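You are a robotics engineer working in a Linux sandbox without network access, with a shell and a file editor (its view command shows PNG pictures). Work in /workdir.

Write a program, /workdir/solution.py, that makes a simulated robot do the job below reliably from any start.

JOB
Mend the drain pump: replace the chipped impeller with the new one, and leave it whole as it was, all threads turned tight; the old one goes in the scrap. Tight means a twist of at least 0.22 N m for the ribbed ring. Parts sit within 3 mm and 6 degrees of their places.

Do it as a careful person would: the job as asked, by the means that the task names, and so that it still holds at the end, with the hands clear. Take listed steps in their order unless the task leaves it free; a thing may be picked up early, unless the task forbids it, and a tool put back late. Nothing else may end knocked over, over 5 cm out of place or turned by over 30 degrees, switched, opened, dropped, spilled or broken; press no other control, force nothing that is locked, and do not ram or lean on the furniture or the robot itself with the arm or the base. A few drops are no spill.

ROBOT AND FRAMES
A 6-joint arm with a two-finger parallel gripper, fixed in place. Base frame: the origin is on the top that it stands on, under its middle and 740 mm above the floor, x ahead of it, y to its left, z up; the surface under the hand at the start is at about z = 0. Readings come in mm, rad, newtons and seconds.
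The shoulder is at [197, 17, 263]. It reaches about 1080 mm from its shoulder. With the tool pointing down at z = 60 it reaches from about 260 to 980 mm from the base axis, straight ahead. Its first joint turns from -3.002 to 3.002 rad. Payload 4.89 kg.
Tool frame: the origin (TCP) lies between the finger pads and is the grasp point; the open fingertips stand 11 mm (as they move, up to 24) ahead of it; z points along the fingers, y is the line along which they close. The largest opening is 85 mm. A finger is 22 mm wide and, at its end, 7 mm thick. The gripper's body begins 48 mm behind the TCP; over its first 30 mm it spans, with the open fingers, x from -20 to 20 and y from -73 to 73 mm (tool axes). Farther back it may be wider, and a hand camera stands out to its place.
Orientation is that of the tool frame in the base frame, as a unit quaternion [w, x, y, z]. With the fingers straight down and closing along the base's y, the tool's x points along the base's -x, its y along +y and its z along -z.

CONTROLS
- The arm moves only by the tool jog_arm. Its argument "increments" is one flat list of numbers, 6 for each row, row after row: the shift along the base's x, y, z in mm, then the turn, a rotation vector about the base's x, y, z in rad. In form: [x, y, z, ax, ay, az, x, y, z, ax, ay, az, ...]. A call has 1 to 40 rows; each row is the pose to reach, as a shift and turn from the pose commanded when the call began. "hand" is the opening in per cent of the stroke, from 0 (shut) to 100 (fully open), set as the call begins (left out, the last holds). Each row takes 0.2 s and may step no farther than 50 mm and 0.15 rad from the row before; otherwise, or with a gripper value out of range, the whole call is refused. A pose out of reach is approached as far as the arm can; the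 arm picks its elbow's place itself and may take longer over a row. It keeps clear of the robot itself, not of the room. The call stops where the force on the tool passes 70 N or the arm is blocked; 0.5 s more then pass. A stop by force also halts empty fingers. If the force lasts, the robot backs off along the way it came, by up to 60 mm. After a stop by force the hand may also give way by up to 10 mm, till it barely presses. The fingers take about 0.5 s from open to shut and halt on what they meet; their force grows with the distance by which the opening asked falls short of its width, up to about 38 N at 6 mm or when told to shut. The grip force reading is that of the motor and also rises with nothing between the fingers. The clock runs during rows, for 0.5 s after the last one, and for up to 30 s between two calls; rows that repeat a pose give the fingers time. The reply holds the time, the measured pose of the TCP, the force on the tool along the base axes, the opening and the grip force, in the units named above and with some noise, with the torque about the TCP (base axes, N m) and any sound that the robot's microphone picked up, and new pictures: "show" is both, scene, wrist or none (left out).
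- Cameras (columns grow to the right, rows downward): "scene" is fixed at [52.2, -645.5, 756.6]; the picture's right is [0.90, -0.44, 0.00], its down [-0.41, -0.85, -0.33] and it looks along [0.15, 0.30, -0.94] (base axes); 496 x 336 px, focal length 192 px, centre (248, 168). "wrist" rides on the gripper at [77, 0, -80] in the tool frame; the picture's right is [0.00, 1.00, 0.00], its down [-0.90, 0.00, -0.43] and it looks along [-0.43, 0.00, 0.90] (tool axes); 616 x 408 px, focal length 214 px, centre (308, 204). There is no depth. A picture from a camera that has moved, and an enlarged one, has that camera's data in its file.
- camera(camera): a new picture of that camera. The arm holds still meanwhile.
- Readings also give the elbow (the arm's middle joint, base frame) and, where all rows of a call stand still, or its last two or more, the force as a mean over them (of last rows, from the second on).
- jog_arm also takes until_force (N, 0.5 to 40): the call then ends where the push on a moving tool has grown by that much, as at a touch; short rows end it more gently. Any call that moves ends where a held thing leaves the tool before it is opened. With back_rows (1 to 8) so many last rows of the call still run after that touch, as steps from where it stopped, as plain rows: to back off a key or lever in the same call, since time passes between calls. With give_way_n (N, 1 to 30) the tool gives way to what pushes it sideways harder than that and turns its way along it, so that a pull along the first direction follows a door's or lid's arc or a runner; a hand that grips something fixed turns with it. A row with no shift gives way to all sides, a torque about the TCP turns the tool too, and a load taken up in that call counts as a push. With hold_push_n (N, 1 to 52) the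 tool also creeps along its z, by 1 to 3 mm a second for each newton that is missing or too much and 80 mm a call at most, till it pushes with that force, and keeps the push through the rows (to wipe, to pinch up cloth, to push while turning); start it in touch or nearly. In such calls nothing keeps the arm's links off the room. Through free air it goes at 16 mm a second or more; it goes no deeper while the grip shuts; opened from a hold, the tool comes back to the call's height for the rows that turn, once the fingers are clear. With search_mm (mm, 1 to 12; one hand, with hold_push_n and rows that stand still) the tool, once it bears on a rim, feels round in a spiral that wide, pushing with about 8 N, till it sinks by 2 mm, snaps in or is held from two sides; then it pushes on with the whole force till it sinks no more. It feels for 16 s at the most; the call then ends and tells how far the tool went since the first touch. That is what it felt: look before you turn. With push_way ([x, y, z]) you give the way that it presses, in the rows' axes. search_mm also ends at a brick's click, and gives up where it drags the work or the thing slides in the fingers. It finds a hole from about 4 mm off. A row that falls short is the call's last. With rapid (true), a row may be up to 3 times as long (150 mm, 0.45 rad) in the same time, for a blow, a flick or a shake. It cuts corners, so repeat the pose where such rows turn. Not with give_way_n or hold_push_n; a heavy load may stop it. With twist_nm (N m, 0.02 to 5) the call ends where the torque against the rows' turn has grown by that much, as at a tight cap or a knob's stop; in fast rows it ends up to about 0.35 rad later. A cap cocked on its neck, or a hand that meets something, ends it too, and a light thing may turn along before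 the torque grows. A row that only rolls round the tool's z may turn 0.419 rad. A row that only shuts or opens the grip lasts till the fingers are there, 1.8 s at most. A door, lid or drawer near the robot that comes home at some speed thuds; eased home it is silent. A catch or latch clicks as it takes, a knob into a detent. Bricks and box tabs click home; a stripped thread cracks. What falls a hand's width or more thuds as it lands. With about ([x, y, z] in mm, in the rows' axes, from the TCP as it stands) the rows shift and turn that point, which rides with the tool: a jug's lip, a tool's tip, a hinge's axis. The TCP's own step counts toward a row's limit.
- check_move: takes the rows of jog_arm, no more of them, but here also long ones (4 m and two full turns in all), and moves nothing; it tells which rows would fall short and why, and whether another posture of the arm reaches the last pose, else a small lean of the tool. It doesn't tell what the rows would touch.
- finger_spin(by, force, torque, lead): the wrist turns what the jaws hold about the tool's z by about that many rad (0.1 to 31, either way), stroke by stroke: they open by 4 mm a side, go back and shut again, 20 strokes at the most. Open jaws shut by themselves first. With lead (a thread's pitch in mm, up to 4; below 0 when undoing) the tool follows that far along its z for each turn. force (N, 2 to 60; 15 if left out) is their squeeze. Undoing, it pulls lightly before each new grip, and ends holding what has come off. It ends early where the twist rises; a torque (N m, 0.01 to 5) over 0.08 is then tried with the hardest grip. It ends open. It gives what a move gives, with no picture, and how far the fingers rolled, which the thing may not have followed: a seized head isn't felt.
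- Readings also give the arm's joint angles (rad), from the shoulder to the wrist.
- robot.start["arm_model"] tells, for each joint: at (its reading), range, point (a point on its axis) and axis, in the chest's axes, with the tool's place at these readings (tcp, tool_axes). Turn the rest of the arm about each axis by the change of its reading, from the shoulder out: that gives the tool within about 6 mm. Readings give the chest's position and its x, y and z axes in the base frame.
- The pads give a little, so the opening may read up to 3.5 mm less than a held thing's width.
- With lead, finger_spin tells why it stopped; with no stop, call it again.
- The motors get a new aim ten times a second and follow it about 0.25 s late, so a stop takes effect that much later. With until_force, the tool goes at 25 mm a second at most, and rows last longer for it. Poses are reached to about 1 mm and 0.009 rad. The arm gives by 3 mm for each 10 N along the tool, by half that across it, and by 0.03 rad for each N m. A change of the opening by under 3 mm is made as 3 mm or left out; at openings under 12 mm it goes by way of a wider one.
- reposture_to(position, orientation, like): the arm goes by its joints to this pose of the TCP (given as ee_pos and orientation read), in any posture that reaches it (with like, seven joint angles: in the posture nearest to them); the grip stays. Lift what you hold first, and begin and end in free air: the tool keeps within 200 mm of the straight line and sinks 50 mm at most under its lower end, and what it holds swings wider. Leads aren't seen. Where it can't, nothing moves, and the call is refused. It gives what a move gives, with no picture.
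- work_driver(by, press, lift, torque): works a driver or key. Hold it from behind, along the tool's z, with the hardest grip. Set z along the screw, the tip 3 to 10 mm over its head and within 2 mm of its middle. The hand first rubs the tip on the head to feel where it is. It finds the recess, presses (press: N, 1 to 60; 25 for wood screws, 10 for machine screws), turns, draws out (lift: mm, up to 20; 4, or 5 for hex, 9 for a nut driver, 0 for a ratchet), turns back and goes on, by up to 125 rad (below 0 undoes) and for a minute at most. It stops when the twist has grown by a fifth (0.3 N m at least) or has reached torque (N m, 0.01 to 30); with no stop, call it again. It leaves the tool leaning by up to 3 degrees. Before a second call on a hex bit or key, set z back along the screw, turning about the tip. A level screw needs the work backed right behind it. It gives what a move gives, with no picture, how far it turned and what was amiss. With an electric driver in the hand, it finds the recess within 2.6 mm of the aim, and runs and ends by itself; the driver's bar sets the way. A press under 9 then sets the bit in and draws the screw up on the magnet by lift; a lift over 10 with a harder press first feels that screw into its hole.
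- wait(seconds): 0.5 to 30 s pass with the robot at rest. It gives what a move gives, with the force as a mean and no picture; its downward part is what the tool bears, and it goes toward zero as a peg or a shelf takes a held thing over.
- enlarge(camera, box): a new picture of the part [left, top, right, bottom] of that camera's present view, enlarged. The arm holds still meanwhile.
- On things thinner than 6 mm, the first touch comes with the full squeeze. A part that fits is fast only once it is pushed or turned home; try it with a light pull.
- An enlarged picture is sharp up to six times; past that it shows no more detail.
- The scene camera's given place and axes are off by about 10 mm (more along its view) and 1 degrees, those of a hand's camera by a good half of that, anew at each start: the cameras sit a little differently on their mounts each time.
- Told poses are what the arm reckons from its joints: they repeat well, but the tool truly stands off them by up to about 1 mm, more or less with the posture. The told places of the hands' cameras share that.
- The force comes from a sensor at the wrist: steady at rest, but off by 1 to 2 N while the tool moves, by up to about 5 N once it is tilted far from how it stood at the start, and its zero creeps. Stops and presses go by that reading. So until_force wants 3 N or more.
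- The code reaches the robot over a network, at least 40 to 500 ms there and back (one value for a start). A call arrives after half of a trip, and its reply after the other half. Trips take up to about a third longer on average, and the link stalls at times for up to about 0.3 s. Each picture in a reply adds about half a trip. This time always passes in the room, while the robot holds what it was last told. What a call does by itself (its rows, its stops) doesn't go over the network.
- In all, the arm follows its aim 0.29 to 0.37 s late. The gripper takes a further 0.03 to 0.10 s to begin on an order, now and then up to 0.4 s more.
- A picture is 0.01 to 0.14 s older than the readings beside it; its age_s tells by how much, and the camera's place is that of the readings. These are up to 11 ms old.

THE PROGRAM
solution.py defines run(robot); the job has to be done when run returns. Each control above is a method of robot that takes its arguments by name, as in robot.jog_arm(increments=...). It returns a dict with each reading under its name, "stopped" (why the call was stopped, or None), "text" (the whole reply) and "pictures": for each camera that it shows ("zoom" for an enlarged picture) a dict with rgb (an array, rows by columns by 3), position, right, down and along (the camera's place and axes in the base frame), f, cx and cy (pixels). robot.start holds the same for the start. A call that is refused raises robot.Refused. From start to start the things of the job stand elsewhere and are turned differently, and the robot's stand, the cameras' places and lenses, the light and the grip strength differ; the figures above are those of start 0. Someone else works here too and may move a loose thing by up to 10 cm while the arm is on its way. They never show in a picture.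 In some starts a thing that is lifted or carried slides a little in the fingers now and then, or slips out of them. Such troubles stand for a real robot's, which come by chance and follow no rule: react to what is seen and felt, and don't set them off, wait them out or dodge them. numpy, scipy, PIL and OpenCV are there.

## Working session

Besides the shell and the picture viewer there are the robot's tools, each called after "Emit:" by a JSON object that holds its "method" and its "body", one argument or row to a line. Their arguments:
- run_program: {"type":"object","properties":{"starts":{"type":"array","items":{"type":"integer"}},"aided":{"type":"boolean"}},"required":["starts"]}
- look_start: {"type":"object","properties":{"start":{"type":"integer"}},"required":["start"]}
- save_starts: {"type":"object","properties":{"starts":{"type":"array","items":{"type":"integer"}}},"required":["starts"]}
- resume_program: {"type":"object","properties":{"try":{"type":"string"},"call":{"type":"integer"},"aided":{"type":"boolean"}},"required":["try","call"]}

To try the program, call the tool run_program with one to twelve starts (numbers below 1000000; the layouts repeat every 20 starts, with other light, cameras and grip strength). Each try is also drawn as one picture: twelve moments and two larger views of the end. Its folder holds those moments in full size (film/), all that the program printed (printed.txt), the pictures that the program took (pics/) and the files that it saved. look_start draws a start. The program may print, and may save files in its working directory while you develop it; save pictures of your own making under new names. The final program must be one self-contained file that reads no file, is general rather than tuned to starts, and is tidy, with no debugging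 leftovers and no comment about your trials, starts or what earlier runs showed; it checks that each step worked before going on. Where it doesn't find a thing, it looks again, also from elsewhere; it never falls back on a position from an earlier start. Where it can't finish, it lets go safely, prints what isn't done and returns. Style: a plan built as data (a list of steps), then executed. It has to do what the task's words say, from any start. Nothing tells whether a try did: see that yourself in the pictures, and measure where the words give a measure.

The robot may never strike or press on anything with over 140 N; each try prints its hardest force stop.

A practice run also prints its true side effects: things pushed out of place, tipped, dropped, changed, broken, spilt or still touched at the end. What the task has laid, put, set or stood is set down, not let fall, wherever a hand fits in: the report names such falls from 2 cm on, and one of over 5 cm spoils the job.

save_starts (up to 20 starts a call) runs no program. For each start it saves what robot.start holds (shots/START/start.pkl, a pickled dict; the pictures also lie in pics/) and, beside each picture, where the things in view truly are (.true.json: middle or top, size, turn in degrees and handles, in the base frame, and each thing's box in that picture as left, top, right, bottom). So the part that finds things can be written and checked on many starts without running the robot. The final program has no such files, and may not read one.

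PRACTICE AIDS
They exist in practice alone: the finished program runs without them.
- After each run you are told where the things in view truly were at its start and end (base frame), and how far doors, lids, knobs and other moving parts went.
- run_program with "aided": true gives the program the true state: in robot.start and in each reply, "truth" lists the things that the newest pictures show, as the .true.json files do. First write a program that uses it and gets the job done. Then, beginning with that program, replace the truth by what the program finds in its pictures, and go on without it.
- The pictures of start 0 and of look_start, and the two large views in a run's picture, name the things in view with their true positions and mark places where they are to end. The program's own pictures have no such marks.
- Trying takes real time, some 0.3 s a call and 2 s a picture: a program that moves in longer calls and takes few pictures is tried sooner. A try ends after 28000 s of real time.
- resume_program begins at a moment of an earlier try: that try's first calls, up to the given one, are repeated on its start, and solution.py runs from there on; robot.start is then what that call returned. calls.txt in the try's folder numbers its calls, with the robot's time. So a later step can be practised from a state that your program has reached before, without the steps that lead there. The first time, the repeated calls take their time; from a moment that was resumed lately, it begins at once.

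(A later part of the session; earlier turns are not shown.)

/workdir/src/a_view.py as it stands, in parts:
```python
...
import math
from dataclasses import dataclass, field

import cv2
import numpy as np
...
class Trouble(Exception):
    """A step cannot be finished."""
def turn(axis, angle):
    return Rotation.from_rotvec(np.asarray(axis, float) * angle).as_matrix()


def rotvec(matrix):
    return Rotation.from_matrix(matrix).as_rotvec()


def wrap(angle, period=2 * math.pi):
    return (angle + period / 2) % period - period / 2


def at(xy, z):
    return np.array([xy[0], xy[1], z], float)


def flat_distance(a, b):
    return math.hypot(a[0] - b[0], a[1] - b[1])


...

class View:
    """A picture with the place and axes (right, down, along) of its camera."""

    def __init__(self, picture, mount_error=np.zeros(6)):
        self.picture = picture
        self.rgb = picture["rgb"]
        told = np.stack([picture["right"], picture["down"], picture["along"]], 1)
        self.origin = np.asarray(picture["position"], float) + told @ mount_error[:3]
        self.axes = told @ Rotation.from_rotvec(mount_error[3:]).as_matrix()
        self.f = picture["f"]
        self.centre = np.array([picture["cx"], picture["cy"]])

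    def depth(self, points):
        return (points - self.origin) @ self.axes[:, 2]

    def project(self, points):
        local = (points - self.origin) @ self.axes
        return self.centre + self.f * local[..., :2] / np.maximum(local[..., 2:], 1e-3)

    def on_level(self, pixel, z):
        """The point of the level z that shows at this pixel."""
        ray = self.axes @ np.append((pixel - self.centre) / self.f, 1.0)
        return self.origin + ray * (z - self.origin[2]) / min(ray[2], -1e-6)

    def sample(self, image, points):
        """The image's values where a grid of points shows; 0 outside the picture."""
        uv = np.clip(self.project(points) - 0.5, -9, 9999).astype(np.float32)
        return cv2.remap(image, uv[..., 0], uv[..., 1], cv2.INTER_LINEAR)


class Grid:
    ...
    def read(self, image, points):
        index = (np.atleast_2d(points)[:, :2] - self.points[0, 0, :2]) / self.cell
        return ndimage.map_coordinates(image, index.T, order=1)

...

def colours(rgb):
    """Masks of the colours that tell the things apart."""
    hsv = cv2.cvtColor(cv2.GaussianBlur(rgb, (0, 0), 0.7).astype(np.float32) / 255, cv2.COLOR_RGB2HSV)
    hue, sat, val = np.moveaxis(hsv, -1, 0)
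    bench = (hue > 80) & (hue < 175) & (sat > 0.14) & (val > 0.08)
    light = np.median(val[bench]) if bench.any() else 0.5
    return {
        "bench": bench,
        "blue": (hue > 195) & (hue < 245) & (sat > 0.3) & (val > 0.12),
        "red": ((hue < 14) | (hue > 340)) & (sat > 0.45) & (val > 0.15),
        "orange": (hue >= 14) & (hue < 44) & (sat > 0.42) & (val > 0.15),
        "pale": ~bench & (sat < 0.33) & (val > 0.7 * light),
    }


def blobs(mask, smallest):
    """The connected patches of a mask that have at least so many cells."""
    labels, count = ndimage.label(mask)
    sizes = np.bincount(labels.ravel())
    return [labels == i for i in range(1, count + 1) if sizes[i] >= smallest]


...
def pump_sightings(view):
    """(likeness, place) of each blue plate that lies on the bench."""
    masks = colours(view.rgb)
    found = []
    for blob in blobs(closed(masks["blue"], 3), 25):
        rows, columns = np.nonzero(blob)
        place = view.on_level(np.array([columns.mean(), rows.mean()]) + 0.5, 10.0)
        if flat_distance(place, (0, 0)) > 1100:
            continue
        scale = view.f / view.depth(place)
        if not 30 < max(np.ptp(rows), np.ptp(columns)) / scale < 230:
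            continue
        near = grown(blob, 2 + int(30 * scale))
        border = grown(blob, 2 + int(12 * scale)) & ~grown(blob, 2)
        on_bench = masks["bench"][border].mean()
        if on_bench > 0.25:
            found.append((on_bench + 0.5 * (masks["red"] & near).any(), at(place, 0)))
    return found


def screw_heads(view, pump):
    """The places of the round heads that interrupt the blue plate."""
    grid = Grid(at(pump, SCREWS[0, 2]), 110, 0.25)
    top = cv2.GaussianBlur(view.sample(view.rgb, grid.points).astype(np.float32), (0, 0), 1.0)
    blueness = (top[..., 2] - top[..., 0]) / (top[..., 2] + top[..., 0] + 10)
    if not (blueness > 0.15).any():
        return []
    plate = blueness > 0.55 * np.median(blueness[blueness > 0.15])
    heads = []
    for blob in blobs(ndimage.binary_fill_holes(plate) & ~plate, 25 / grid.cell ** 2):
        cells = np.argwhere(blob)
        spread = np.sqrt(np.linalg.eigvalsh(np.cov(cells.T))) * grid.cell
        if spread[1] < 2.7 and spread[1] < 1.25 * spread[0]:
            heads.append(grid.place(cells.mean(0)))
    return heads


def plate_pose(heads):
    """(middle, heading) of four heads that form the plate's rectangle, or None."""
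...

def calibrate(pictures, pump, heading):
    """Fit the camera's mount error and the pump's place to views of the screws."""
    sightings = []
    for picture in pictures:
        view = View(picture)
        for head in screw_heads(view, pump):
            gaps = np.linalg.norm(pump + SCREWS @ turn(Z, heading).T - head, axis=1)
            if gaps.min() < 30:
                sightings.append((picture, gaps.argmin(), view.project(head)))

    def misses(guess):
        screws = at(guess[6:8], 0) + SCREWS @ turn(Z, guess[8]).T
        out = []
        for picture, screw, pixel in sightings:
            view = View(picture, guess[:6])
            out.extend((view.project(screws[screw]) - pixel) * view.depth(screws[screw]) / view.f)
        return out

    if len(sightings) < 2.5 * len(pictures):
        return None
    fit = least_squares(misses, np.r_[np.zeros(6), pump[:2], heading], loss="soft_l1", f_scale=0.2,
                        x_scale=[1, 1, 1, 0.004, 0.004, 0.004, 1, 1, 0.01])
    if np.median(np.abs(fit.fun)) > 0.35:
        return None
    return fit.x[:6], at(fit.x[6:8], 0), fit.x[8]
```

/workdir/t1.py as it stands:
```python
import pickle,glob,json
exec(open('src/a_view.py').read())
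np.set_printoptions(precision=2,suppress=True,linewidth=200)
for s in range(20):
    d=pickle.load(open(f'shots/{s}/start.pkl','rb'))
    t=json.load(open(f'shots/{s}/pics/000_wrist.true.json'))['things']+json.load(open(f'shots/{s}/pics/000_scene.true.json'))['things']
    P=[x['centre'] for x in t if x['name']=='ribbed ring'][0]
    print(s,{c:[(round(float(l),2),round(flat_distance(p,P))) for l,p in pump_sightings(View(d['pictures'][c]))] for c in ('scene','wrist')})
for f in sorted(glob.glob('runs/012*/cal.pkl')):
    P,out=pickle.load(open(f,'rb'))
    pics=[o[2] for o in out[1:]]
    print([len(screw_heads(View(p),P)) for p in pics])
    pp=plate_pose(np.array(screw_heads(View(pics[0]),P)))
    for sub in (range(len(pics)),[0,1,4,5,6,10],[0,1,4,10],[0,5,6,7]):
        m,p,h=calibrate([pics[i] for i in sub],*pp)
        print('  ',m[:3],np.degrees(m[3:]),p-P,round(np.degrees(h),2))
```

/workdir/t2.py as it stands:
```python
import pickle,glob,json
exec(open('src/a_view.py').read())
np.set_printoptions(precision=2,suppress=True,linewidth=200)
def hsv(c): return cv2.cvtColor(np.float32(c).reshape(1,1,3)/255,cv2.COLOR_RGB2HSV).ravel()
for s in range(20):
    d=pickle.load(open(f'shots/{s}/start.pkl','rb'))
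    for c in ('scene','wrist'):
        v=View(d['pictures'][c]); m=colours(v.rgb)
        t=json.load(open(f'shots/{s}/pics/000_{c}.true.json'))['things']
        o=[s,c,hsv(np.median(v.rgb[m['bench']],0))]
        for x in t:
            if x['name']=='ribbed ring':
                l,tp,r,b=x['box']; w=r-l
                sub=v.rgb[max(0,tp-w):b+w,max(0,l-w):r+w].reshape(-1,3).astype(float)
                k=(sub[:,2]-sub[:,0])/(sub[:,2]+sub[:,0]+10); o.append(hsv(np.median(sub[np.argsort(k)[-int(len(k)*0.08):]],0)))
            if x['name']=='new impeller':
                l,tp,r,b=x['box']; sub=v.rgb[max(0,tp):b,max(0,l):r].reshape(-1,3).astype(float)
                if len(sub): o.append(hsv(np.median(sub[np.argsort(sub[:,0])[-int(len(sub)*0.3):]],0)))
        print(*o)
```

```bash
cd /workdir && sed -i "s/        for x in t:/        for x in [x for x in t if 'box' in x]:/" t2.py && python3 t2.py | tail -29
```

```text
5 wrist [120.     0.21   0.59] [76.88  0.07  0.91] [204.62   0.41   0.38]
6 scene [127.5    0.19   0.33] [211.25   0.55   0.17]
6 wrist [123.16   0.18   0.42] [42.86  0.07  0.75] [215.63   0.4    0.32]
7 scene [135.     0.24   0.45] [111.43   0.05   0.78] [210.88   0.52   0.26]
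7 wrist [133.33   0.25   0.56] [91.2   0.07  0.75] [211.07   0.46   0.48]
8 scene [125.45   0.22   0.6 ] [60.    0.01  1.  ] [210.57   0.41   0.5 ]
8 wrist [127.74   0.22   0.55]
9 scene [147.5    0.21   0.44] [222.     0.02   0.81] [217.02   0.42   0.44]
9 wrist [140.     0.19   0.42] [34.29  0.02  0.72]
10 scene [128.89   0.23   0.47] [210.     0.45   0.28]
10 wrist [128.28   0.23   0.5 ] [87.27  0.04  0.99] [211.43   0.41   0.4 ]
11 scene [148.57   0.23   0.35] [212.43   0.62   0.24]
11 wrist [128.57   0.18   0.45] [38.82  0.04  0.77] [210.91   0.52   0.25]
12 scene [106.96   0.21   0.42] [39.6   0.12  0.84] [215.     0.32   0.3 ]
12 wrist [117.14   0.2    0.41] [48.    0.08  0.81] [211.76   0.4    0.33]
13 scene [102.22   0.23   0.47] [44.35  0.13  0.69] [211.03   0.35   0.33]
13 wrist [114.78   0.21   0.44] [52.5   0.09  0.66] [213.33   0.41   0.34]
14 scene [108.89   0.24   0.45] [54.67  0.11  0.83] [212.14   0.35   0.31]
14 wrist [120.     0.21   0.51] [60.    0.08  0.76]
15 scene [109.29   0.21   0.53] [52.73  0.07  0.98] [212.24   0.35   0.37]
15 wrist [126.67   0.22   0.48] [87.27  0.06  0.74] [210.43   0.47   0.29]
16 scene [90.    0.24  0.42] [33.16  0.16  0.92] [221.14   0.2    0.35]
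16 wrist [100.     0.22   0.37]
17 scene [101.38   0.26   0.43] [66.79  0.13  0.81] [205.26   0.28   0.27]
17 wrist [100.65   0.23   0.52] [41.38  0.13  0.88] [210.91   0.39   0.33]
18 scene [112.73   0.23   0.57] [208.15   0.49   0.32]
18 wrist [117.69   0.2    0.51]
19 scene [127.5    0.22   0.42] [80.    0.06  0.75] [211.67   0.43   0.33]
19 wrist [124.44   0.22   0.49] [77.14  0.08  0.73] [211.5    0.47   0.34]
```

```bash
cd /workdir && python3 - <<'E'
s=open('src/a_view.py').read()
old=s[s.index("class View:"):s.index("    def depth(")]
new='''def hsv(rgb):
    return np.moveaxis(cv2.cvtColor(rgb, cv2.COLOR_RGB2HSV), -1, 0)


def tint_of(picture):
    """Gains for red, green and blue that give the green bench its standard colour."""
    rgb = picture["rgb"].astype(np.float32) / 255
    hue, sat, val = hsv(rgb)
    bench = (hue > 70) & (hue < 175) & (sat > 0.12) & (val > 0.15)
    if bench.mean() < 0.02:
        return np.ones(3)
    return np.array([0.39, 0.5, 0.39]) / np.median(rgb[bench], 0)


class View:
    """A picture with the place and axes (right, down, along) of its camera."""

    def __init__(self, picture, mount_error=np.zeros(6), tint=None):
        self.picture = picture
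        self.tint = tint
        told = np.stack([picture["right"], picture["down"], picture["along"]], 1)
        self.origin = np.asarray(picture["position"], float) + told @ mount_error[:3]
        self.axes = told @ Rotation.from_rotvec(mount_error[3:]).as_matrix()
        self.f = picture["f"]
        self.centre = np.array([picture["cx"], picture["cy"]])

    @cached_property
    def rgb(self):
        tint = tint_of(self.picture) if self.tint is None else self.tint
        return (self.picture["rgb"] * tint / 255).astype(np.float32)

    @cached_property
    def masks(self):
        """Masks of the colours that tell the things apart."""
        hue, sat, val = hsv(cv2.GaussianBlur(self.rgb, (0, 0), 0.7))
        bench = (hue > 85) & (hue < 170) & (sat > 0.13) & (val > 0.08)
        return {
            "bench": bench,
            "blue": (hue > 195) & (hue < 245) & (sat > 0.27) & (val > 0.12),
            "red": ((hue < 14) | (hue > 340)) & (sat > 0.42) & (val > 0.15),
            "orange": (hue >= 14) & (hue < 44) & (sat > 0.42) & (val > 0.15),
            "pale": ~bench & (sat < 0.33) & (val > 0.4),
        }

'''
s=s.replace(old,new)
s=s.replace(s[s.index("def colours(rgb)"):s.index("def blobs(")],"")
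s=s.replace("masks = colours(view.rgb)","masks = view.masks")
s=s.replace("from dataclasses import dataclass, field\n","from dataclasses import dataclass, field\nfrom functools import cached_property\n")
s=s.replace("view.sample(view.rgb, grid.points).astype(np.float32), (0, 0), 1.0)","view.sample(view.rgb, grid.points), (0, 0), 1.0)").replace("top[..., 0] + 10)","top[..., 0] + 0.04)")
s=s.replace("def calibrate(pictures, pump, heading):","def calibrate(views, pump, heading):").replace("""    for picture in pictures:
        view = View(picture)
""","""    for view in views:
""").replace("sightings.append((picture,","sightings.append((view.picture,").replace("2.5 * len(pictures)","2.5 * len(views)")
open('src/a_view.py','w').write(s)
E
cat > src/c_hand.py <<'E'


# ---------------------------------------------------------------- the hand

STRAIGHT_DOWN = np.diag([-1.0, 1.0, -1.0])
PALM = 48.0
FULL_GAP = 85.0


def pointing_down(yaw):
    return turn(Z, yaw) @ STRAIGHT_DOWN


def tip_lead(gap):
    """How far the fingertips stand ahead of the TCP at this opening."""
    return float(np.interp(gap, [15, 43, 58, 73, 85], [24.7, 22.4, 19.9, 15.7, 11.0]))


class Hand:
    """The arm, its gripper and its camera. Keeps track of the pose last commanded."""

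    def __init__(self, robot):
        self.robot = robot
        self.reading = robot.start
        self.aim, self.aim_axes = self.place, self.axes
        self.lens = robot.start["pictures"]["wrist"]
        told = View(self.lens)
        self.mount = self.axes.T @ (told.origin - self.place), self.axes.T @ told.axes
        self.mount_error = np.zeros(6)
        self.tint = None

    @property
    def place(self):
        return np.array(self.reading["ee_pos"], float)

    @property
    def axes(self):
        w, x, y, z = self.reading["orientation"]
        return Rotation.from_quat([x, y, z, w]).as_matrix()

    @property
    def gap(self):
        return self.reading["finger_gap"]

    @property
    def force(self):
        return np.array(self.reading.get("mean force", self.reading["force"]), float)

    @property
    def yaw(self):
        """The turn about the vertical, counted so that it never jumps within the wrist's range."""
        joints = self.reading["joint angles"]
        by_joints = joints[0] - joints[-1]
        roll = self.aim_axes @ STRAIGHT_DOWN
        return by_joints + wrap(math.atan2(roll[1, 0] - roll[0, 1], roll[0, 0] + roll[1, 1]) - by_joints)

    def yaw_range(self, place):
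        """The yaws that the wrist reaches when the tool points down at this place."""
        swing = wrap(math.atan2(place[1], place[0]) - math.atan2(self.aim[1], self.aim[0]))
        middle = self.reading["joint angles"][0] + swing
        return middle - 2.75, middle + 2.75

    def rebase(self):
        self.aim, self.aim_axes = self.place, self.axes

    def run_rows(self, poses, **options):
        """Pass through these (place, axes); returns why the arm stopped early, or None."""
        for first in range(0, len(poses), 40):
            batch = poses[first:first + 40]
            rows = [np.r_[place - self.aim, rotvec(axes @ self.aim_axes.T)] for place, axes in batch]
            self.reading = self.robot.jog_arm(increments=np.ravel(rows).tolist(), **options)
            self.aim, self.aim_axes = batch[-1]
            if self.reading["stopped"]:
                self.rebase()
                return self.reading["stopped"]
        return None

    def move(self, place=None, axes=None, step=35.0, rest=0, **options):
        """Go along a straight line, then stand still for so many rows."""
        place = self.aim if place is None else np.asarray(place, float)
        axes = self.aim_axes if axes is None else axes
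        shift, swing = place - self.aim, rotvec(axes @ self.aim_axes.T)
        count = max(1, math.ceil(np.linalg.norm(shift) / step), math.ceil(np.linalg.norm(swing) / 0.14))
        poses = [(self.aim + shift * i / count, turn(swing, i / count) @ self.aim_axes)
                 for i in range(1, count + 1)]
        return self.run_rows(poses + poses[-1:] * rest, **options)

    def go(self, place=None, yaw=None, step=35.0, **options):
        """Move through free air, pointing down."""
        place = self.aim if place is None else np.asarray(place, float)
        yaw = self.yaw if yaw is None else yaw
        stopped = None
        for left in range(max(1, math.ceil(abs(yaw - self.yaw) / 2.8)), 0, -1):
            stopped = stopped or self.move(self.aim + (place - self.aim) / left,
                                           pointing_down(self.yaw + (yaw - self.yaw) / left), step, **options)
        if not stopped and np.linalg.norm(self.place - place) > 1.5:
            self.rebase()
            stopped = self.move(place, pointing_down(yaw), **options)
        return stopped

    def centre_on(self, place):
        """Trim the last tenths of a millimetre, which the joints' friction leaves."""
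        for _ in range(3):
            miss = at(place - self.place, 0)
            if np.linalg.norm(miss) < 0.35:
                break
            self.move(self.aim + 0.6 * miss)

    def lower(self, z, force=4.0, step=2.5):
        """Sink to the height z; True if something was touched before."""
        return bool(self.move(at(self.aim, z), step=step, until_force=force))

    def open(self, gap):
        self.move(rest=2, hand=min(100.0, 100 * gap / FULL_GAP))

    def shut(self):
        self.move(rest=3, hand=0)

    def spin(self, **options):
        self.reading = self.robot.finger_spin(**options)
        self.rebase()
        return self.reading["stopped"] or ""

    def look(self):
        self.reading = self.robot.camera(camera="wrist")
        picture = self.reading["pictures"]["wrist"]
        self.tint = tint_of(picture) if self.tint is None else self.tint
        return View(picture, self.mount_error, self.tint)

    def look_at(self, point, radius):
        """An enlarged view of everything within the radius round the point."""
        right, down, along = (self.axes @ self.mount[1]).T
        whole = View({**self.lens, "position": self.place + self.axes @ self.mount[0],
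                      "right": right, "down": down, "along": along}, self.mount_error)
        size = np.array(self.lens["rgb"].shape[1::-1])
        half = np.minimum(radius * whole.f / whole.depth(point) * size / size[1], size / 2)
        middle = np.clip(whole.project(point), half, size - half)
        box = np.rint(np.r_[middle - half, middle + half]).astype(int).tolist()
        picture = self.robot.enlarge(camera="wrist", box=box)["pictures"]["zoom"]
        return View(picture, self.mount_error, self.tint)
E
cat > src/aided.py <<'E'

import pickle
def run(robot):
    h=Hand(robot); LOG=[]; T={}
    def truth():
        r=robot.camera(camera='wrist'); 
        for t in r['truth']: T[t['name']]=t
        return r
    def rec(label,name,pt=None,rad=40):
        r=truth(); t=T.get(name); seen=name in [x['name'] for x in r['truth']]
        c=np.array(t.get('centre',t.get('top')))+off
        v=h.look_at(c if pt is None else pt,rad)
        LOG.append(dict(label=label,name=name,pic=v.picture,whole=r['pictures']['wrist'],me=h.mount_error,tint=h.tint,tcp=h.place,axes=h.axes,gap=h.gap,truth=t,off=off,all=r['truth']))
        print('%5.0f'%h.reading['time'],label,name,'seen' if seen else 'UNSEEN','c',np.round(c,1),'rel',np.round(h.axes.T@(c-h.place),1),'yaw',t['yaw'],'tilt',t.get('tilt'),'gap',h.gap)
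        return c
    def chk(s,w=''):
        if s: 
            print('   STOP',w,s[:100]); 
            if 'left' in s or 'slip' in s or 'lost' in s: raise Trouble(s)
    def travel(xy,z,yaw=None):
        if h.aim[2]<z: chk(h.go(at(h.aim,z),step=20),'up')
        chk(h.go(at(xy,h.aim[2]),yaw),'side'); chk(h.go(at(xy,z)),'down')
    try:
        pump=max(sum([pump_sightings(View(p)) for p in robot.start['pictures'].values()],[]),key=lambda x:x[0])[1]
        travel(pump,400,0); h.look()
        pump,head=plate_pose(np.array(screw_heads(h.look_at(at(pump,20),110),pump)))
        views=[]
        for dx,dy,z,yaw in [(0,0,380,0),(0,0,220,-math.pi),(-77,0,200,-math.pi),(77,0,200,0),(30,70,200,0),(30,-70,200,0),(0,0,180,0)]:
            h.go(at(pump,z)+turn(Z,head)@[dx,dy,0],head+yaw); views.append(h.look_at(at(pump,7),70))
        h.mount_error,pump,head=calibrate(views,pump,head)
        h.go(at(pump,380),0)
        truth(); off=at(pump-T['ribbed ring']['centre'],0); print('off',off,h.mount_error)
        rec('survey','pump housing',rad=60)
        obst=[(pump,75),(T['new impeller']['centre'],20),(T['scrap']['top'],85)]
        def spot():
            best=None
            for a in np.arange(0.3,4.8,0.1):
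                for r in (130,150,170):
                    p=pump+r*np.array([math.cos(a),math.sin(a),0])
                    if p[0]>pump[0]+30 or p[1]>-300: continue
                    s=min(min(flat_distance(p,o)-q for o,q in obst),80)-0.01*r
                    if best is None or s>best[0]: best=(s,p)
            obst.append((best[1],30)); return best[1]
        h.go(at(pump,175),0); rec('hover','pump housing')
        h.go(at(pump,106)); h.lower(88,4,1.5); palm=h.place[2]; print('palm',palm)
        for i in range(5):
            h.go(at(pump,palm+2.5),0)
            s=h.spin(by=-4.2,force=30,lead=-3,torque=1.0); print('spin',s,h.place,h.gap)
            if 'come off' in s: break
        rec('off','ribbed ring')
        chk(h.go(at(pump,190),step=8)); rec('lifted','ribbed ring')
        s1=spot(); travel(s1,190,0); rec('carried','ribbed ring'); chk(h.go(at(s1,50))); h.lower(15); rec('down','ribbed ring'); h.open(75)
        travel(pump,190); rec('hover','pump housing'); h.go(at(pump,110)); h.shut(); rec('gripped','pump housing')
        chk(h.go(at(pump,160),step=8)); rec('lifted','pump housing')
        s2=spot(); travel(s2,160); rec('carried','pump housing'); chk(h.go(at(s2,50))); h.lower(20); rec('down','pump housing'); h.open(70)
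        travel(pump,160); h.open(35); rec('hover','chipped impeller',rad=25); h.go(at(pump,121.8)); h.shut(); rec('gripped','chipped impeller',rad=25)
        f=[]
        for i in range(6): chk(h.move(h.aim+[0,0,5],step=2)); f.append(h.force[2])
        print('pull',f)
        chk(h.go(at(pump,160))); rec('lifted','chipped impeller',rad=25)
        tr=np.array(T['scrap']['top'])+off
        travel(tr,160); rec('carried','chipped impeller',rad=25); tr=np.array(T['scrap']['top'])+off
        chk(h.go(at(tr,80))); tr=rec('tray','scrap',rad=100); chk(h.go(at(tr,55))); h.lower(30); rec('down','chipped impeller',rad=25); h.open(35)
        h.go(at(h.aim,160)); rec('left','chipped impeller',rad=60)
        def pick(name,z,gap,yaw,rad):
            c=np.array(T[name]['centre'])+off
            for i in range(3):
                travel(c,190 if i==0 else z+70,yaw); h.open(gap); h.go(at(c,z+70)); c2=rec('hover',name,rad=rad)
                if flat_distance(c,c2)<3:
                    h.go(at(c,z)); c2=rec('around',name,rad=rad)
                    if flat_distance(c,c2)<3: break
                print('MOVED'); c=c2
            h.shut(); rec('gripped',name,rad=rad)
        c=np.array(T['new impeller']['centre'])
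        pick('new impeller',37.8,35,0 if c[0]<pump[0]+20 or abs(c[1]-pump[1])>60 else -1.57,25)
        chk(h.go(at(h.aim,160))); rec('lifted','new impeller',rad=25); travel(pump,160,0); rec('carried','new impeller',rad=25)
        h.go(at(pump,145)); h.centre_on(pump); rec('over','new impeller',rad=25)
        h.lower(125,4,1); z=h.place[2]; f=[]
        if z<138.3:
            for i in range(10):
                h.move(h.aim-[0,0,4],step=1.5,rest=1); f.append((h.place[2],h.force[2]))
                if h.force[2]>45 or h.place[2]<121: break
        print('first touch',z,np.round(f,1).tolist()); rec('pushed','new impeller',rad=25)
        h.move(at(h.aim,h.place[2]),step=4); h.open(35); h.go(at(pump,160)); rec('fitted','new impeller',rad=25)
        pick('pump housing',32,70,0,50)
        chk(h.go(at(h.aim,160))); rec('lifted','pump housing'); travel(pump,160,0); rec('carried','pump housing')
        h.go(at(pump,148)); h.centre_on(pump); h.lower(100,6,2); print('housing at',h.place); rec('pushed','pump housing'); h.open(70); h.go(at(pump,180)); rec('fitted','pump housing')
        pick('ribbed ring',29,78,0,40)
        chk(h.go(at(h.aim,185))); rec('lifted','ribbed ring'); travel(pump,185,0); rec('carried','ribbed ring')
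        h.centre_on(pump); h.lower(95,6,3); print('ring at',h.place); rec('pushed','ribbed ring')
        for i in range(5):
            s=h.spin(by=4.5,force=30,lead=3,torque=0.4); print('spin',s,h.place,h.gap,h.reading['fingers rolled'])
            if s: break
            h.go(at(pump,palm+2.5))
        h.open(85); h.go(at(pump,180)); h.go(yaw=0); rec('end','pump housing')
    except Trouble as e:
        print('TROUBLE',e)
        robot.wait(seconds=2); r=truth(); print(r['truth']); h.go(at(h.aim,300)); r=truth(); print(r['truth'])
    finally:
        pickle.dump(LOG,open('log.pkl','wb'))
        print('.\n'*900)
E
cat src/a_view.py src/c_hand.py src/aided.py > solution.py; sed -i 's/calibrate(\[pics\[i\] for/calibrate([View(pics[i]) for/' t1.py; python3 t1.py | head -22
```

```text
0 {'scene': [(1.19, 64), (1.22, 29)], 'wrist': [(1.18, 49), (1.18, 47)]}
1 {'scene': [(1.16, 38)], 'wrist': [(1.19, 18)]}
2 {'scene': [(1.13, 7)], 'wrist': [(1.18, 13)]}
3 {'scene': [(1.14, 40), (1.19, 65)], 'wrist': [(1.18, 13)]}
4 {'scene': [(1.2, 25)], 'wrist': [(1.17, 16)]}
5 {'scene': [(1.15, 31), (1.15, 63)], 'wrist': [(1.08, 31)]}
6 {'scene': [(1.26, 55), (0.84, 288)], 'wrist': [(1.2, 28)]}
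7 {'scene': [(1.25, 47)], 'wrist': [(1.18, 18)]}
8 {'scene': [(1.16, 58), (1.19, 37)], 'wrist': [(1.32, 33)]}
9 {'scene': [(0.63, 63), (1.12, 32)], 'wrist': [(0.99, 37)]}
10 {'scene': [(1.29, 42)], 'wrist': [(1.11, 50), (1.18, 54)]}
11 {'scene': [(1.26, 27)], 'wrist': [(1.23, 29)]}
12 {'scene': [(1.17, 15)], 'wrist': [(1.17, 30)]}
13 {'scene': [(1.19, 23)], 'wrist': [(1.18, 21)]}
14 {'scene': [(1.19, 7)], 'wrist': [(1.19, 25)]}
15 {'scene': [(1.15, 45), (1.17, 50)], 'wrist': [(1.14, 25)]}
16 {'scene': [(1.06, 4)], 'wrist': []}
17 {'scene': [(1.19, 32)], 'wrist': [(1.17, 10)]}
18 {'scene': [(1.22, 31)], 'wrist': []}
19 {'scene': [(1.2, 10)], 'wrist': [(1.17, 6)]}
[4, 4, 2, 3, 4, 4, 4, 4, 3, 3, 4]
   [-3.86 -3.27 -0.02] [ 0.16  0.35 -0.19] [-0.7  -1.37  0.  ] -0.01
```

Emit:
{"method": "run_program", "body": {
  "starts": [1,2],
  "aided": true
}}

```text
start 1: the program crashed; ended at 8 s after 4 calls; force stops 0; side effects: none; picture: runs/013_start1/film.png
truly, at the start (base frame, mm): new impeller middle [198.0, -656.0, 12.0], turned 72.0 degrees; pump housing middle [305.0, -550.0, 111.0], turned -90.0 degrees; ribbed ring middle [305.0, -550.0, 76.0], turned -90.0 degrees; scrap top [353.0, -783.0, 4.0], turned -91.0 degrees
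truly, at the end (base frame, mm): new impeller middle [198.0, -656.0, 12.0], turned 72.0 degrees; pump housing middle [305.0, -550.0, 111.0], turned -90.0 degrees; ribbed ring middle [305.0, -550.0, 76.0], turned -90.0 degrees; scrap top [353.0, -783.0, 4.0], turned -91.0 degrees; drain pump leaflet middle [580.0, -674.0, 133.0], turned -103.0 degrees
.
.
.
.
.
.
.
.
.
.
.
.
.
.
.
.
.
.
.
.
.
.
.
.
.
.
.
.
.
.
.
.
.
.
.
.
.
.
.
.
.
.
.
.
.
.
.
.
.
.
.
.
.
.
.
.
.
.
.
.
.
.
.
.
.
.
.
.
.
.
.
.
.
.
.
.
.
.
.
.
.
.
.
.
.
.
.
.
.
.
.
.
.
.
.
.
.
.
.
.
.
.
.
.
.
.
.
.
.
.
.
.
.
.
.
.
.
.
.
.
.
.
.
.
.
.
.
.
.
.
.
.
.
.
.
.
.
.
.
.
.
.
.
.
.
.
.
.
.
.
.
.
.
.
.
.
.
.
.
.
.
.
.
.
.
.
.
.
.
.
.
.
.
.
.
.
.
.
.
.
.
.
.
.
.
.
.
.
.
.
.
.
.
.
.
.
.
.
.
.
.
.
.
.
.
.
.
.
.
.
.
.
.
.
.
.
.
.
.
.
.
.
.
.
.
.
.
.
.
.
.
.
.
.
.
.
.
.
.
.
.
.
.
.
.
.
.
.
.
.
.
.
.
.
.
.
.
.
.
.
.
.
.
.
.
.
.
.
.
.
.
.
.
.
.
.
.
.
.
.
.
.
.
.
.
.
.
.
.
.
.
.
.
.
.
.
.
.
.
.
.
.
.
.
.
.
.
.
.
.
.
.
.
.
.
.
.
.
.
.
.
.
.
.
.
.
.
.
.
.
.
.
.
.
.
.
.
.
.
.
.
.
.
.
.
.
.
.
.
.
.
.
.
.
.
.
.
.
.
.
.
.
.
.
.
.
.
.
.
.
.
.
.
.
.
.
.
.
.
.
.
.
.
.
.
.
.
.
.
.
.
.
.
.
.
.
.
.
.
.
.
.
.
.
.
.
.
.
.
.
.
.
.
.
.
.
.
.
.
.
.
.
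.
.
.
.
.
.
.
.
.
.
.
.
.
.
.
.
.
.
.
.
.
.
.
.
.
.
.
.
.
.
.
.
.
.
.
.
.
.
.
.
.
.
.
.
.
.
.
.
.
.
.
.
.
.
.
.
.
.
.
.
.
.
.
.
.
.
.
.
.
.
.
.
.
.
.
.
.
.
.
.
.
.
.
.
.
.
.
.
.
.
.
.
.
.
.
.
.
.
.
.
.
.
.
.
.
.
.
.
.
.
.
.
.
.
.
.
.
.
.
.
.
.
.
.
.
.
.
.
.
.
.
.
.
.
.
.
.
.
.
.
.
.
.
.
.
.
.
.
.
.
.
.
.
.
.
.
.
.
.
.
.
.
.
.
.
.
.
.
.
.
.
.
.
.
.
.
.
.
.
.
.
.
.
.
.
.
.
.
.
.
.
.
.
.
.
.
.
.
.
.
.
.
.
.
.
.
.
.
.
.
.
.
.
.
.
.
.
.
.
.
.
.
.
.
.
.
.
.
.
.
.
.
.
.
.
.
.
.
.
.
.
.
.
.
.
.
.
.
.
.
.
.
.
.
.
.
.
.
.
.
.
.
.
.
.
.
.
.
.
.
.
.
.
.
.
.
.
.
.
.
.
.
.
.
.
.
.
.
.
.
.
.
.
.
.
.
.
.
.
.
.
.
.
.
.
.
.
.
.
.
.
.
.
.
.
.
.
.
.
.
.
.
.
.
.
.
.
.
.
.
.
.
.
.
.
.
.
.
.
.
.
.
.
.
.
.
.
.
.
.
.
.
.
.
.
.
.
.
.
.
.
.
.
.
.
.
.
.
.
.
.
.
.
.
.
.
.
.
.
.
.
.
.
.
.
.
.
.
.
.
.
.
.
.
.
.
.
.
.
.
.
.
.
.
.
.
.
.
.
.
.
.
.
.
.
.
.
.
.
.
.
.
.
.
.
.
.
.
.
.
.
.
.
.
.
.
.
.
.
.
.
.
.
.
.
.
.
.
.
.
.
.
.
.
.
.
.
.
.
.
.

Traceback (most recent call last):
  File "solution.py", line 387, in run
    pump,head=plate_pose(np.array(screw_heads(h.look_at(at(pump,20),110),pump)))
                                              ~~~~~~~~~^^^^^^^^^^^^^^^^^
  File "solution.py", line 353, in look_at
    right, down, along = (self.axes @ self.mount[1]).T
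                          ^^^^^^^^^
  File "solution.py", line 259, in axes
    w, x, y, z = self.reading["orientation"]
                 ~~~~~~~~~~~~^^^^^^^^^^^^^^^
KeyError: 'orientation'

start 2: the program crashed; ended at 5 s after 4 calls; force stops 0; side effects: none; picture: runs/013_start2/film.png
truly, at the start (base frame, mm): new impeller middle [96.0, -674.0, 12.0], turned -58.0 degrees; pump housing middle [205.0, -550.0, 111.0], turned -90.0 degrees; ribbed ring middle [205.0, -550.0, 76.0], turned -90.0 degrees; scrap top [209.0, -831.0, 4.0], turned -121.0 degrees; drain pump leaflet middle [503.0, -517.0, 133.0], turned -75.0 degrees; scrap tray middle [209.0, -831.0, 13.0], turned -121.0 degrees
truly, at the end (base frame, mm): new impeller middle [96.0, -674.0, 12.0], turned -58.0 degrees; pump housing middle [205.0, -550.0, 111.0], turned -90.0 degrees; ribbed ring middle [205.0, -550.0, 76.0], turned -90.0 degrees; scrap top [209.0, -831.0, 4.0], turned -121.0 degrees; drain pump leaflet middle [503.0, -517.0, 133.0], turned -75.0 degrees
.
.
.
.
.
.
.
.
.
.
.
.
.
.
.
.
.
.
.
.
.
.
.
.
.
.
.
.
.
.
.
.
.
.
.
.
.
.
.
.
.
.
.
.
.
.
.
.
.
.
.
.
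.
.
.
.
.
.
.
.
.
.
.
.
.
.
.
.
.
.
.
.
.
.
.
.
.
.
.
.
.
.
.
.
.
.
.
.
.
.
.
.
.
.
.
.
.
.
.
.
.
.
.
.
.
.
.
.
.
.
.
.
.
.
.
.
.
.
.
.
.
.
.
.
.
.
.
.
.
.
.
.
.
.
.
.
.
.
.
.
.
.
.
.
.
.
.
.
.
.
.
.
.
.
.
.
.
.
.
.
.
.
.
.
.
.
.
.
.
.
.
.
.
.
.
.
.
.
.
.
.
.
.
.
.
.
.
.
.
.
.
.
.
.
.
.
.
.
.
.
.
.
.
.
.
.
.
.
.
.
.
.
.
.
.
.
.
.
.
.
.
.
.
.
.
.
.
.
.
.
.
.
.
.
.
.
.
.
.
.
.
.
.
.
.
.
.
.
.
.
.
.
.
.
.
.
.
.
.
.
.
.
.
.
.
.
.
.
.
.
.
.
.
.
.
.
.
.
.
.
.
.
.
.
.
.
.
.
.
.
.
.
.
.
.
.
.
.
.
.
.
.
.
.
.
.
.
.
.
.
.
.
.
.
.
.
.
.
.
.
.
.
.
.
.
.
.
.
.
.
.
.
.
.
.
.
.
.
.
.
.
.
.
.
.
.
.
.
.
.
.
.
.
.
.
.
.
.
.
.
.
.
.
.
.
.
.
.
.
.
.
.
.
.
.
.
.
.
.
.
.
.
.
.
.
.
.
.
.
.
.
.
.
.
.
.
.
.
.
.
.
.
.
.
.
.
.
.
.
.
.
.
.
.
.
.
.
.
.
.
.
.
.
.
.
.
.
.
.
.
.
.
.
.
.
.
.
.
.
.
.
.
.
.
.
.
.
.
.
.
.
.
.
.
.
.
.
.
.
.
.
.
.
.
.
.
.
.
.
.
.
.
.
.
.
.
.
.
.
.
.
.
.
.
.
.
.
.
.
.
.
.
.
.
.
.
.
.
.
.
.
.
.
.
.
.
.
.
.
.
.
.
.
.
.
.
.
.
.
.
.
.
.
.
.
.
.
.
.
.
.
.
.
.
.
.
.
.
.
.
.
.
.
.
.
.
.
.
.
.
.
.
.
.
.
.
.
.
.
.
.
.
.
.
.
.
.
.
.
.
.
.
.
.
.
.
.
.
.
.
.
.
.
.
.
.
.
.
.
.
.
.
.
.
.
.
.
.
.
.
.
.
.
.
.
.
.
.
.
.
.
.
.
.
.
.
.
.
.
.
.
.
.
.
.
.
.
.
.
.
.
.
.
.
.
.
.
.
.
.
.
.
.
.
.
.
.
.
.
.
.
.
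.
.
.
.
.
.
.
.
.
.
.
.
.
.
.
.
.
.
.
.
.
.
.
.
.
.
.
.
.
.
.
.
.
.
.
.
.
.
.
.
.
.
.
.
.
.
.
.
.
.
.
.
.
.
.
.
.
.
.
.
.
.
.
.
.
.
.
.
.
.
.
.
.
.
.
.
.
.
.
.
.
.
.
.
.
.
.
.
.
.
.
.
.
.
.
.
.
.
.
.
.
.
.
.
.
.
.
.
.
.
.
.
.
.
.
.
.
.
.
.
.
.
.
.
.
.
.
.
.
.
.
.
.
.
.
.
.
.
.
.
.
.
.
.
.
.
.
.
.
.
.
.
.
.
.
.
.
.
.
.
.
.
.
.
.
.
.
.
.
.
.
.
.
.
.
.
.
.
.
.
.
.
.
.
.
.
.
.
.
.
.
.
.
.
.
.
.
.
.
.
.
.
.
.
.
.
.
.
.
.
.
.
.
.
.
.
.
.
.
.
.
.
.
.
.
.
.
.
.
.
.

Traceback (most recent call last):
  File "solution.py", line 387, in run
    pump,head=plate_pose(np.array(screw_heads(h.look_at(at(pump,20),110),pump)))
                                              ~~~~~~~~~^^^^^^^^^^^^^^^^^
  File "solution.py", line 353, in look_at
    right, down, along = (self.axes @ self.mount[1]).T
                          ^^^^^^^^^
  File "solution.py", line 259, in axes
    w, x, y, z = self.reading["orientation"]
                 ~~~~~~~~~~~~^^^^^^^^^^^^^^^
KeyError: 'orientation'
```

```bash
cd /workdir; for d in runs/013*; do echo $d; grep -v '^\.$' $d/printed.txt | cut -c1-200; done
```

```text
runs/013_start1

Traceback (most recent call last):
  File "solution.py", line 387, in run
    pump,head=plate_pose(np.array(screw_heads(h.look_at(at(pump,20),110),pump)))
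                                              ~~~~~~~~~^^^^^^^^^^^^^^^^^
  File "solution.py", line 353, in look_at
    right, down, along = (self.axes @ self.mount[1]).T
                          ^^^^^^^^^
  File "solution.py", line 259, in axes
    w, x, y, z = self.reading["orientation"]
                 ~~~~~~~~~~~~^^^^^^^^^^^^^^^
KeyError: 'orientation'
runs/013_start2

Traceback (most recent call last):
  File "solution.py", line 387, in run
    pump,head=plate_pose(np.array(screw_heads(h.look_at(at(pump,20),110),pump)))
                                              ~~~~~~~~~^^^^^^^^^^^^^^^^^
  File "solution.py", line 353, in look_at
    right, down, along = (self.axes @ self.mount[1]).T
                          ^^^^^^^^^
  File "solution.py", line 259, in axes
    w, x, y, z = self.reading["orientation"]
                 ~~~~~~~~~~~~^^^^^^^^^^^^^^^
KeyError: 'orientation'
```

```bash
cd /workdir && ls && cat src/a_view.py
```

```text
cal1.py
lib0.py
mont.py
ov.py
pics
runs
shots
solution.py
src
start0
t1.py
t2.py
"""Mend the drain pump: swap the chipped impeller for the new one.

Lengths are in mm, angles in rad, forces in N; places are in the base frame.
"""
import math
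from dataclasses import dataclass, field
from functools import cached_property

import cv2
import numpy as np
from scipy import ndimage
from scipy.optimize import least_squares, minimize
from scipy.spatial.transform import Rotation

X, Y, Z = np.eye(3)

# The pump. Heights are taken from the bench, with the parts in their seats.
SCREWS = np.array([[x, y, 7.0] for x in (-35, 35) for y in (-55, 55)])
SHAFT_TOP = 101.0
PUMP_TOP = 144.0
PITCH = 3.0


class Trouble(Exception):
    """A step cannot be finished."""


def turn(axis, angle):
    return Rotation.from_rotvec(np.asarray(axis, float) * angle).as_matrix()


def rotvec(matrix):
    return Rotation.from_matrix(matrix).as_rotvec()


def wrap(angle, period=2 * math.pi):
    return (angle + period / 2) % period - period / 2


def at(xy, z):
    return np.array([xy[0], xy[1], z], float)


def flat_distance(a, b):
    return math.hypot(a[0] - b[0], a[1] - b[1])


# ---------------------------------------------------------------- pictures

def hsv(rgb):
    return np.moveaxis(cv2.cvtColor(rgb, cv2.COLOR_RGB2HSV), -1, 0)


def tint_of(picture):
    """Gains for red, green and blue that give the green bench its standard colour."""
    rgb = picture["rgb"].astype(np.float32) / 255
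    hue, sat, val = hsv(rgb)
    bench = (hue > 70) & (hue < 175) & (sat > 0.12) & (val > 0.15)
    if bench.mean() < 0.02:
        return np.ones(3)
    return np.array([0.39, 0.5, 0.39]) / np.median(rgb[bench], 0)


class View:
    """A picture with the place and axes (right, down, along) of its camera."""

    def __init__(self, picture, mount_error=np.zeros(6), tint=None):
        self.picture = picture
        self.tint = tint
        told = np.stack([picture["right"], picture["down"], picture["along"]], 1)
        self.origin = np.asarray(picture["position"], float) + told @ mount_error[:3]
        self.axes = told @ Rotation.from_rotvec(mount_error[3:]).as_matrix()
        self.f = picture["f"]
        self.centre = np.array([picture["cx"], picture["cy"]])

    @cached_property
    def rgb(self):
        tint = tint_of(self.picture) if self.tint is None else self.tint
        return (self.picture["rgb"] * tint / 255).astype(np.float32)

    @cached_property
    def masks(self):
        """Masks of the colours that tell the things apart."""
        hue, sat, val = hsv(cv2.GaussianBlur(self.rgb, (0, 0), 0.7))
        bench = (hue > 85) & (hue < 170) & (sat > 0.13) & (val > 0.08)
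        return {
            "bench": bench,
            "blue": (hue > 195) & (hue < 245) & (sat > 0.27) & (val > 0.12),
            "red": ((hue < 14) | (hue > 340)) & (sat > 0.42) & (val > 0.15),
            "orange": (hue >= 14) & (hue < 44) & (sat > 0.42) & (val > 0.15),
            "pale": ~bench & (sat < 0.33) & (val > 0.4),
        }

    def depth(self, points):
        return (points - self.origin) @ self.axes[:, 2]

    def project(self, points):
        local = (points - self.origin) @ self.axes
        return self.centre + self.f * local[..., :2] / np.maximum(local[..., 2:], 1e-3)

    def on_level(self, pixel, z):
        """The point of the level z that shows at this pixel."""
        ray = self.axes @ np.append((pixel - self.centre) / self.f, 1.0)
        return self.origin + ray * (z - self.origin[2]) / min(ray[2], -1e-6)

    def sample(self, image, points):
        """The image's values where a grid of points shows; 0 outside the picture."""
        uv = np.clip(self.project(points) - 0.5, -9, 9999).astype(np.float32)
        return cv2.remap(image, uv[..., 0], uv[..., 1], cv2.INTER_LINEAR)


class Grid:
    """A square of cells on one level, rows along x and columns along y."""

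    def __init__(self, middle, half, cell):
        self.cell = cell
        steps = np.arange(-half, half + cell / 2, cell)
        x, y = np.meshgrid(middle[0] + steps, middle[1] + steps, indexing="ij")
        self.points = np.stack([x, y, np.full_like(x, middle[2])], -1)

    def place(self, index):
        return self.points[0, 0] + at(index, 0) * self.cell

    def read(self, image, points):
        index = (np.atleast_2d(points)[:, :2] - self.points[0, 0, :2]) / self.cell
        return ndimage.map_coordinates(image, index.T, order=1)

    def distance_to(self, mask):
        return ndimage.distance_transform_edt(~mask) * self.cell


def blobs(mask, smallest):
    """The connected patches of a mask that have at least so many cells."""
    labels, count = ndimage.label(mask)
    sizes = np.bincount(labels.ravel())
    return [labels == i for i in range(1, count + 1) if sizes[i] >= smallest]


def grown(mask, cells):
    disc = cv2.getStructuringElement(cv2.MORPH_ELLIPSE, (2 * cells + 1, 2 * cells + 1))
    return cv2.dilate(mask.astype(np.uint8), disc) > 0


def closed(mask, cells):
    return ~grown(~grown(mask, cells), cells)


def pump_sightings(view):
    """(likeness, place) of each blue plate that lies on the bench."""
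    masks = view.masks
    found = []
    for blob in blobs(closed(masks["blue"], 3), 25):
        rows, columns = np.nonzero(blob)
        place = view.on_level(np.array([columns.mean(), rows.mean()]) + 0.5, 10.0)
        if flat_distance(place, (0, 0)) > 1100:
            continue
        scale = view.f / view.depth(place)
        if not 30 < max(np.ptp(rows), np.ptp(columns)) / scale < 230:
            continue
        near = grown(blob, 2 + int(30 * scale))
        border = grown(blob, 2 + int(12 * scale)) & ~grown(blob, 2)
        on_bench = masks["bench"][border].mean()
        if on_bench > 0.25:
            found.append((on_bench + 0.5 * (masks["red"] & near).any(), at(place, 0)))
    return found


def screw_heads(view, pump):
    """The places of the round heads that interrupt the blue plate."""
    grid = Grid(at(pump, SCREWS[0, 2]), 110, 0.25)
    top = cv2.GaussianBlur(view.sample(view.rgb, grid.points), (0, 0), 1.0)
    blueness = (top[..., 2] - top[..., 0]) / (top[..., 2] + top[..., 0] + 0.04)
    if not (blueness > 0.15).any():
        return []
    plate = blueness > 0.55 * np.median(blueness[blueness > 0.15])
    heads = []
    for blob in blobs(ndimage.binary_fill_holes(plate) & ~plate, 25 / grid.cell ** 2):
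        cells = np.argwhere(blob)
        spread = np.sqrt(np.linalg.eigvalsh(np.cov(cells.T))) * grid.cell
        if spread[1] < 2.7 and spread[1] < 1.25 * spread[0]:
            heads.append(grid.place(cells.mean(0)))
    return heads


def plate_pose(heads):
    """(middle, heading) of four heads that form the plate's rectangle, or None."""
    if len(heads) != 4:
        return None
    middle = np.mean(heads, 0)
    long_side = np.linalg.svd((heads - middle)[:, :2])[2][0]
    heading = wrap(math.atan2(-long_side[0], long_side[1]), math.pi)
    corners = np.abs((heads - middle) @ turn(Z, heading))[:, :2]
    if np.abs(corners - np.abs(SCREWS[:, :2])).max() > 5:
        return None
    return at(middle, 0), heading


def calibrate(views, pump, heading):
    """Fit the camera's mount error and the pump's place to views of the screws."""
    sightings = []
    for view in views:
        for head in screw_heads(view, pump):
            gaps = np.linalg.norm(pump + SCREWS @ turn(Z, heading).T - head, axis=1)
            if gaps.min() < 30:
                sightings.append((view.picture, gaps.argmin(), view.project(head)))

    def misses(guess):
        screws = at(guess[6:8], 0) + SCREWS @ turn(Z, guess[8]).T
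        out = []
        for picture, screw, pixel in sightings:
            view = View(picture, guess[:6])
            out.extend((view.project(screws[screw]) - pixel) * view.depth(screws[screw]) / view.f)
        return out

    if len(sightings) < 2.5 * len(views):
        return None
    fit = least_squares(misses, np.r_[np.zeros(6), pump[:2], heading], loss="soft_l1", f_scale=0.2,
                        x_scale=[1, 1, 1, 0.004, 0.004, 0.004, 1, 1, 0.01])
    if np.median(np.abs(fit.fun)) > 0.35:
        return None
    return fit.x[:6], at(fit.x[6:8], 0), fit.x[8]
```

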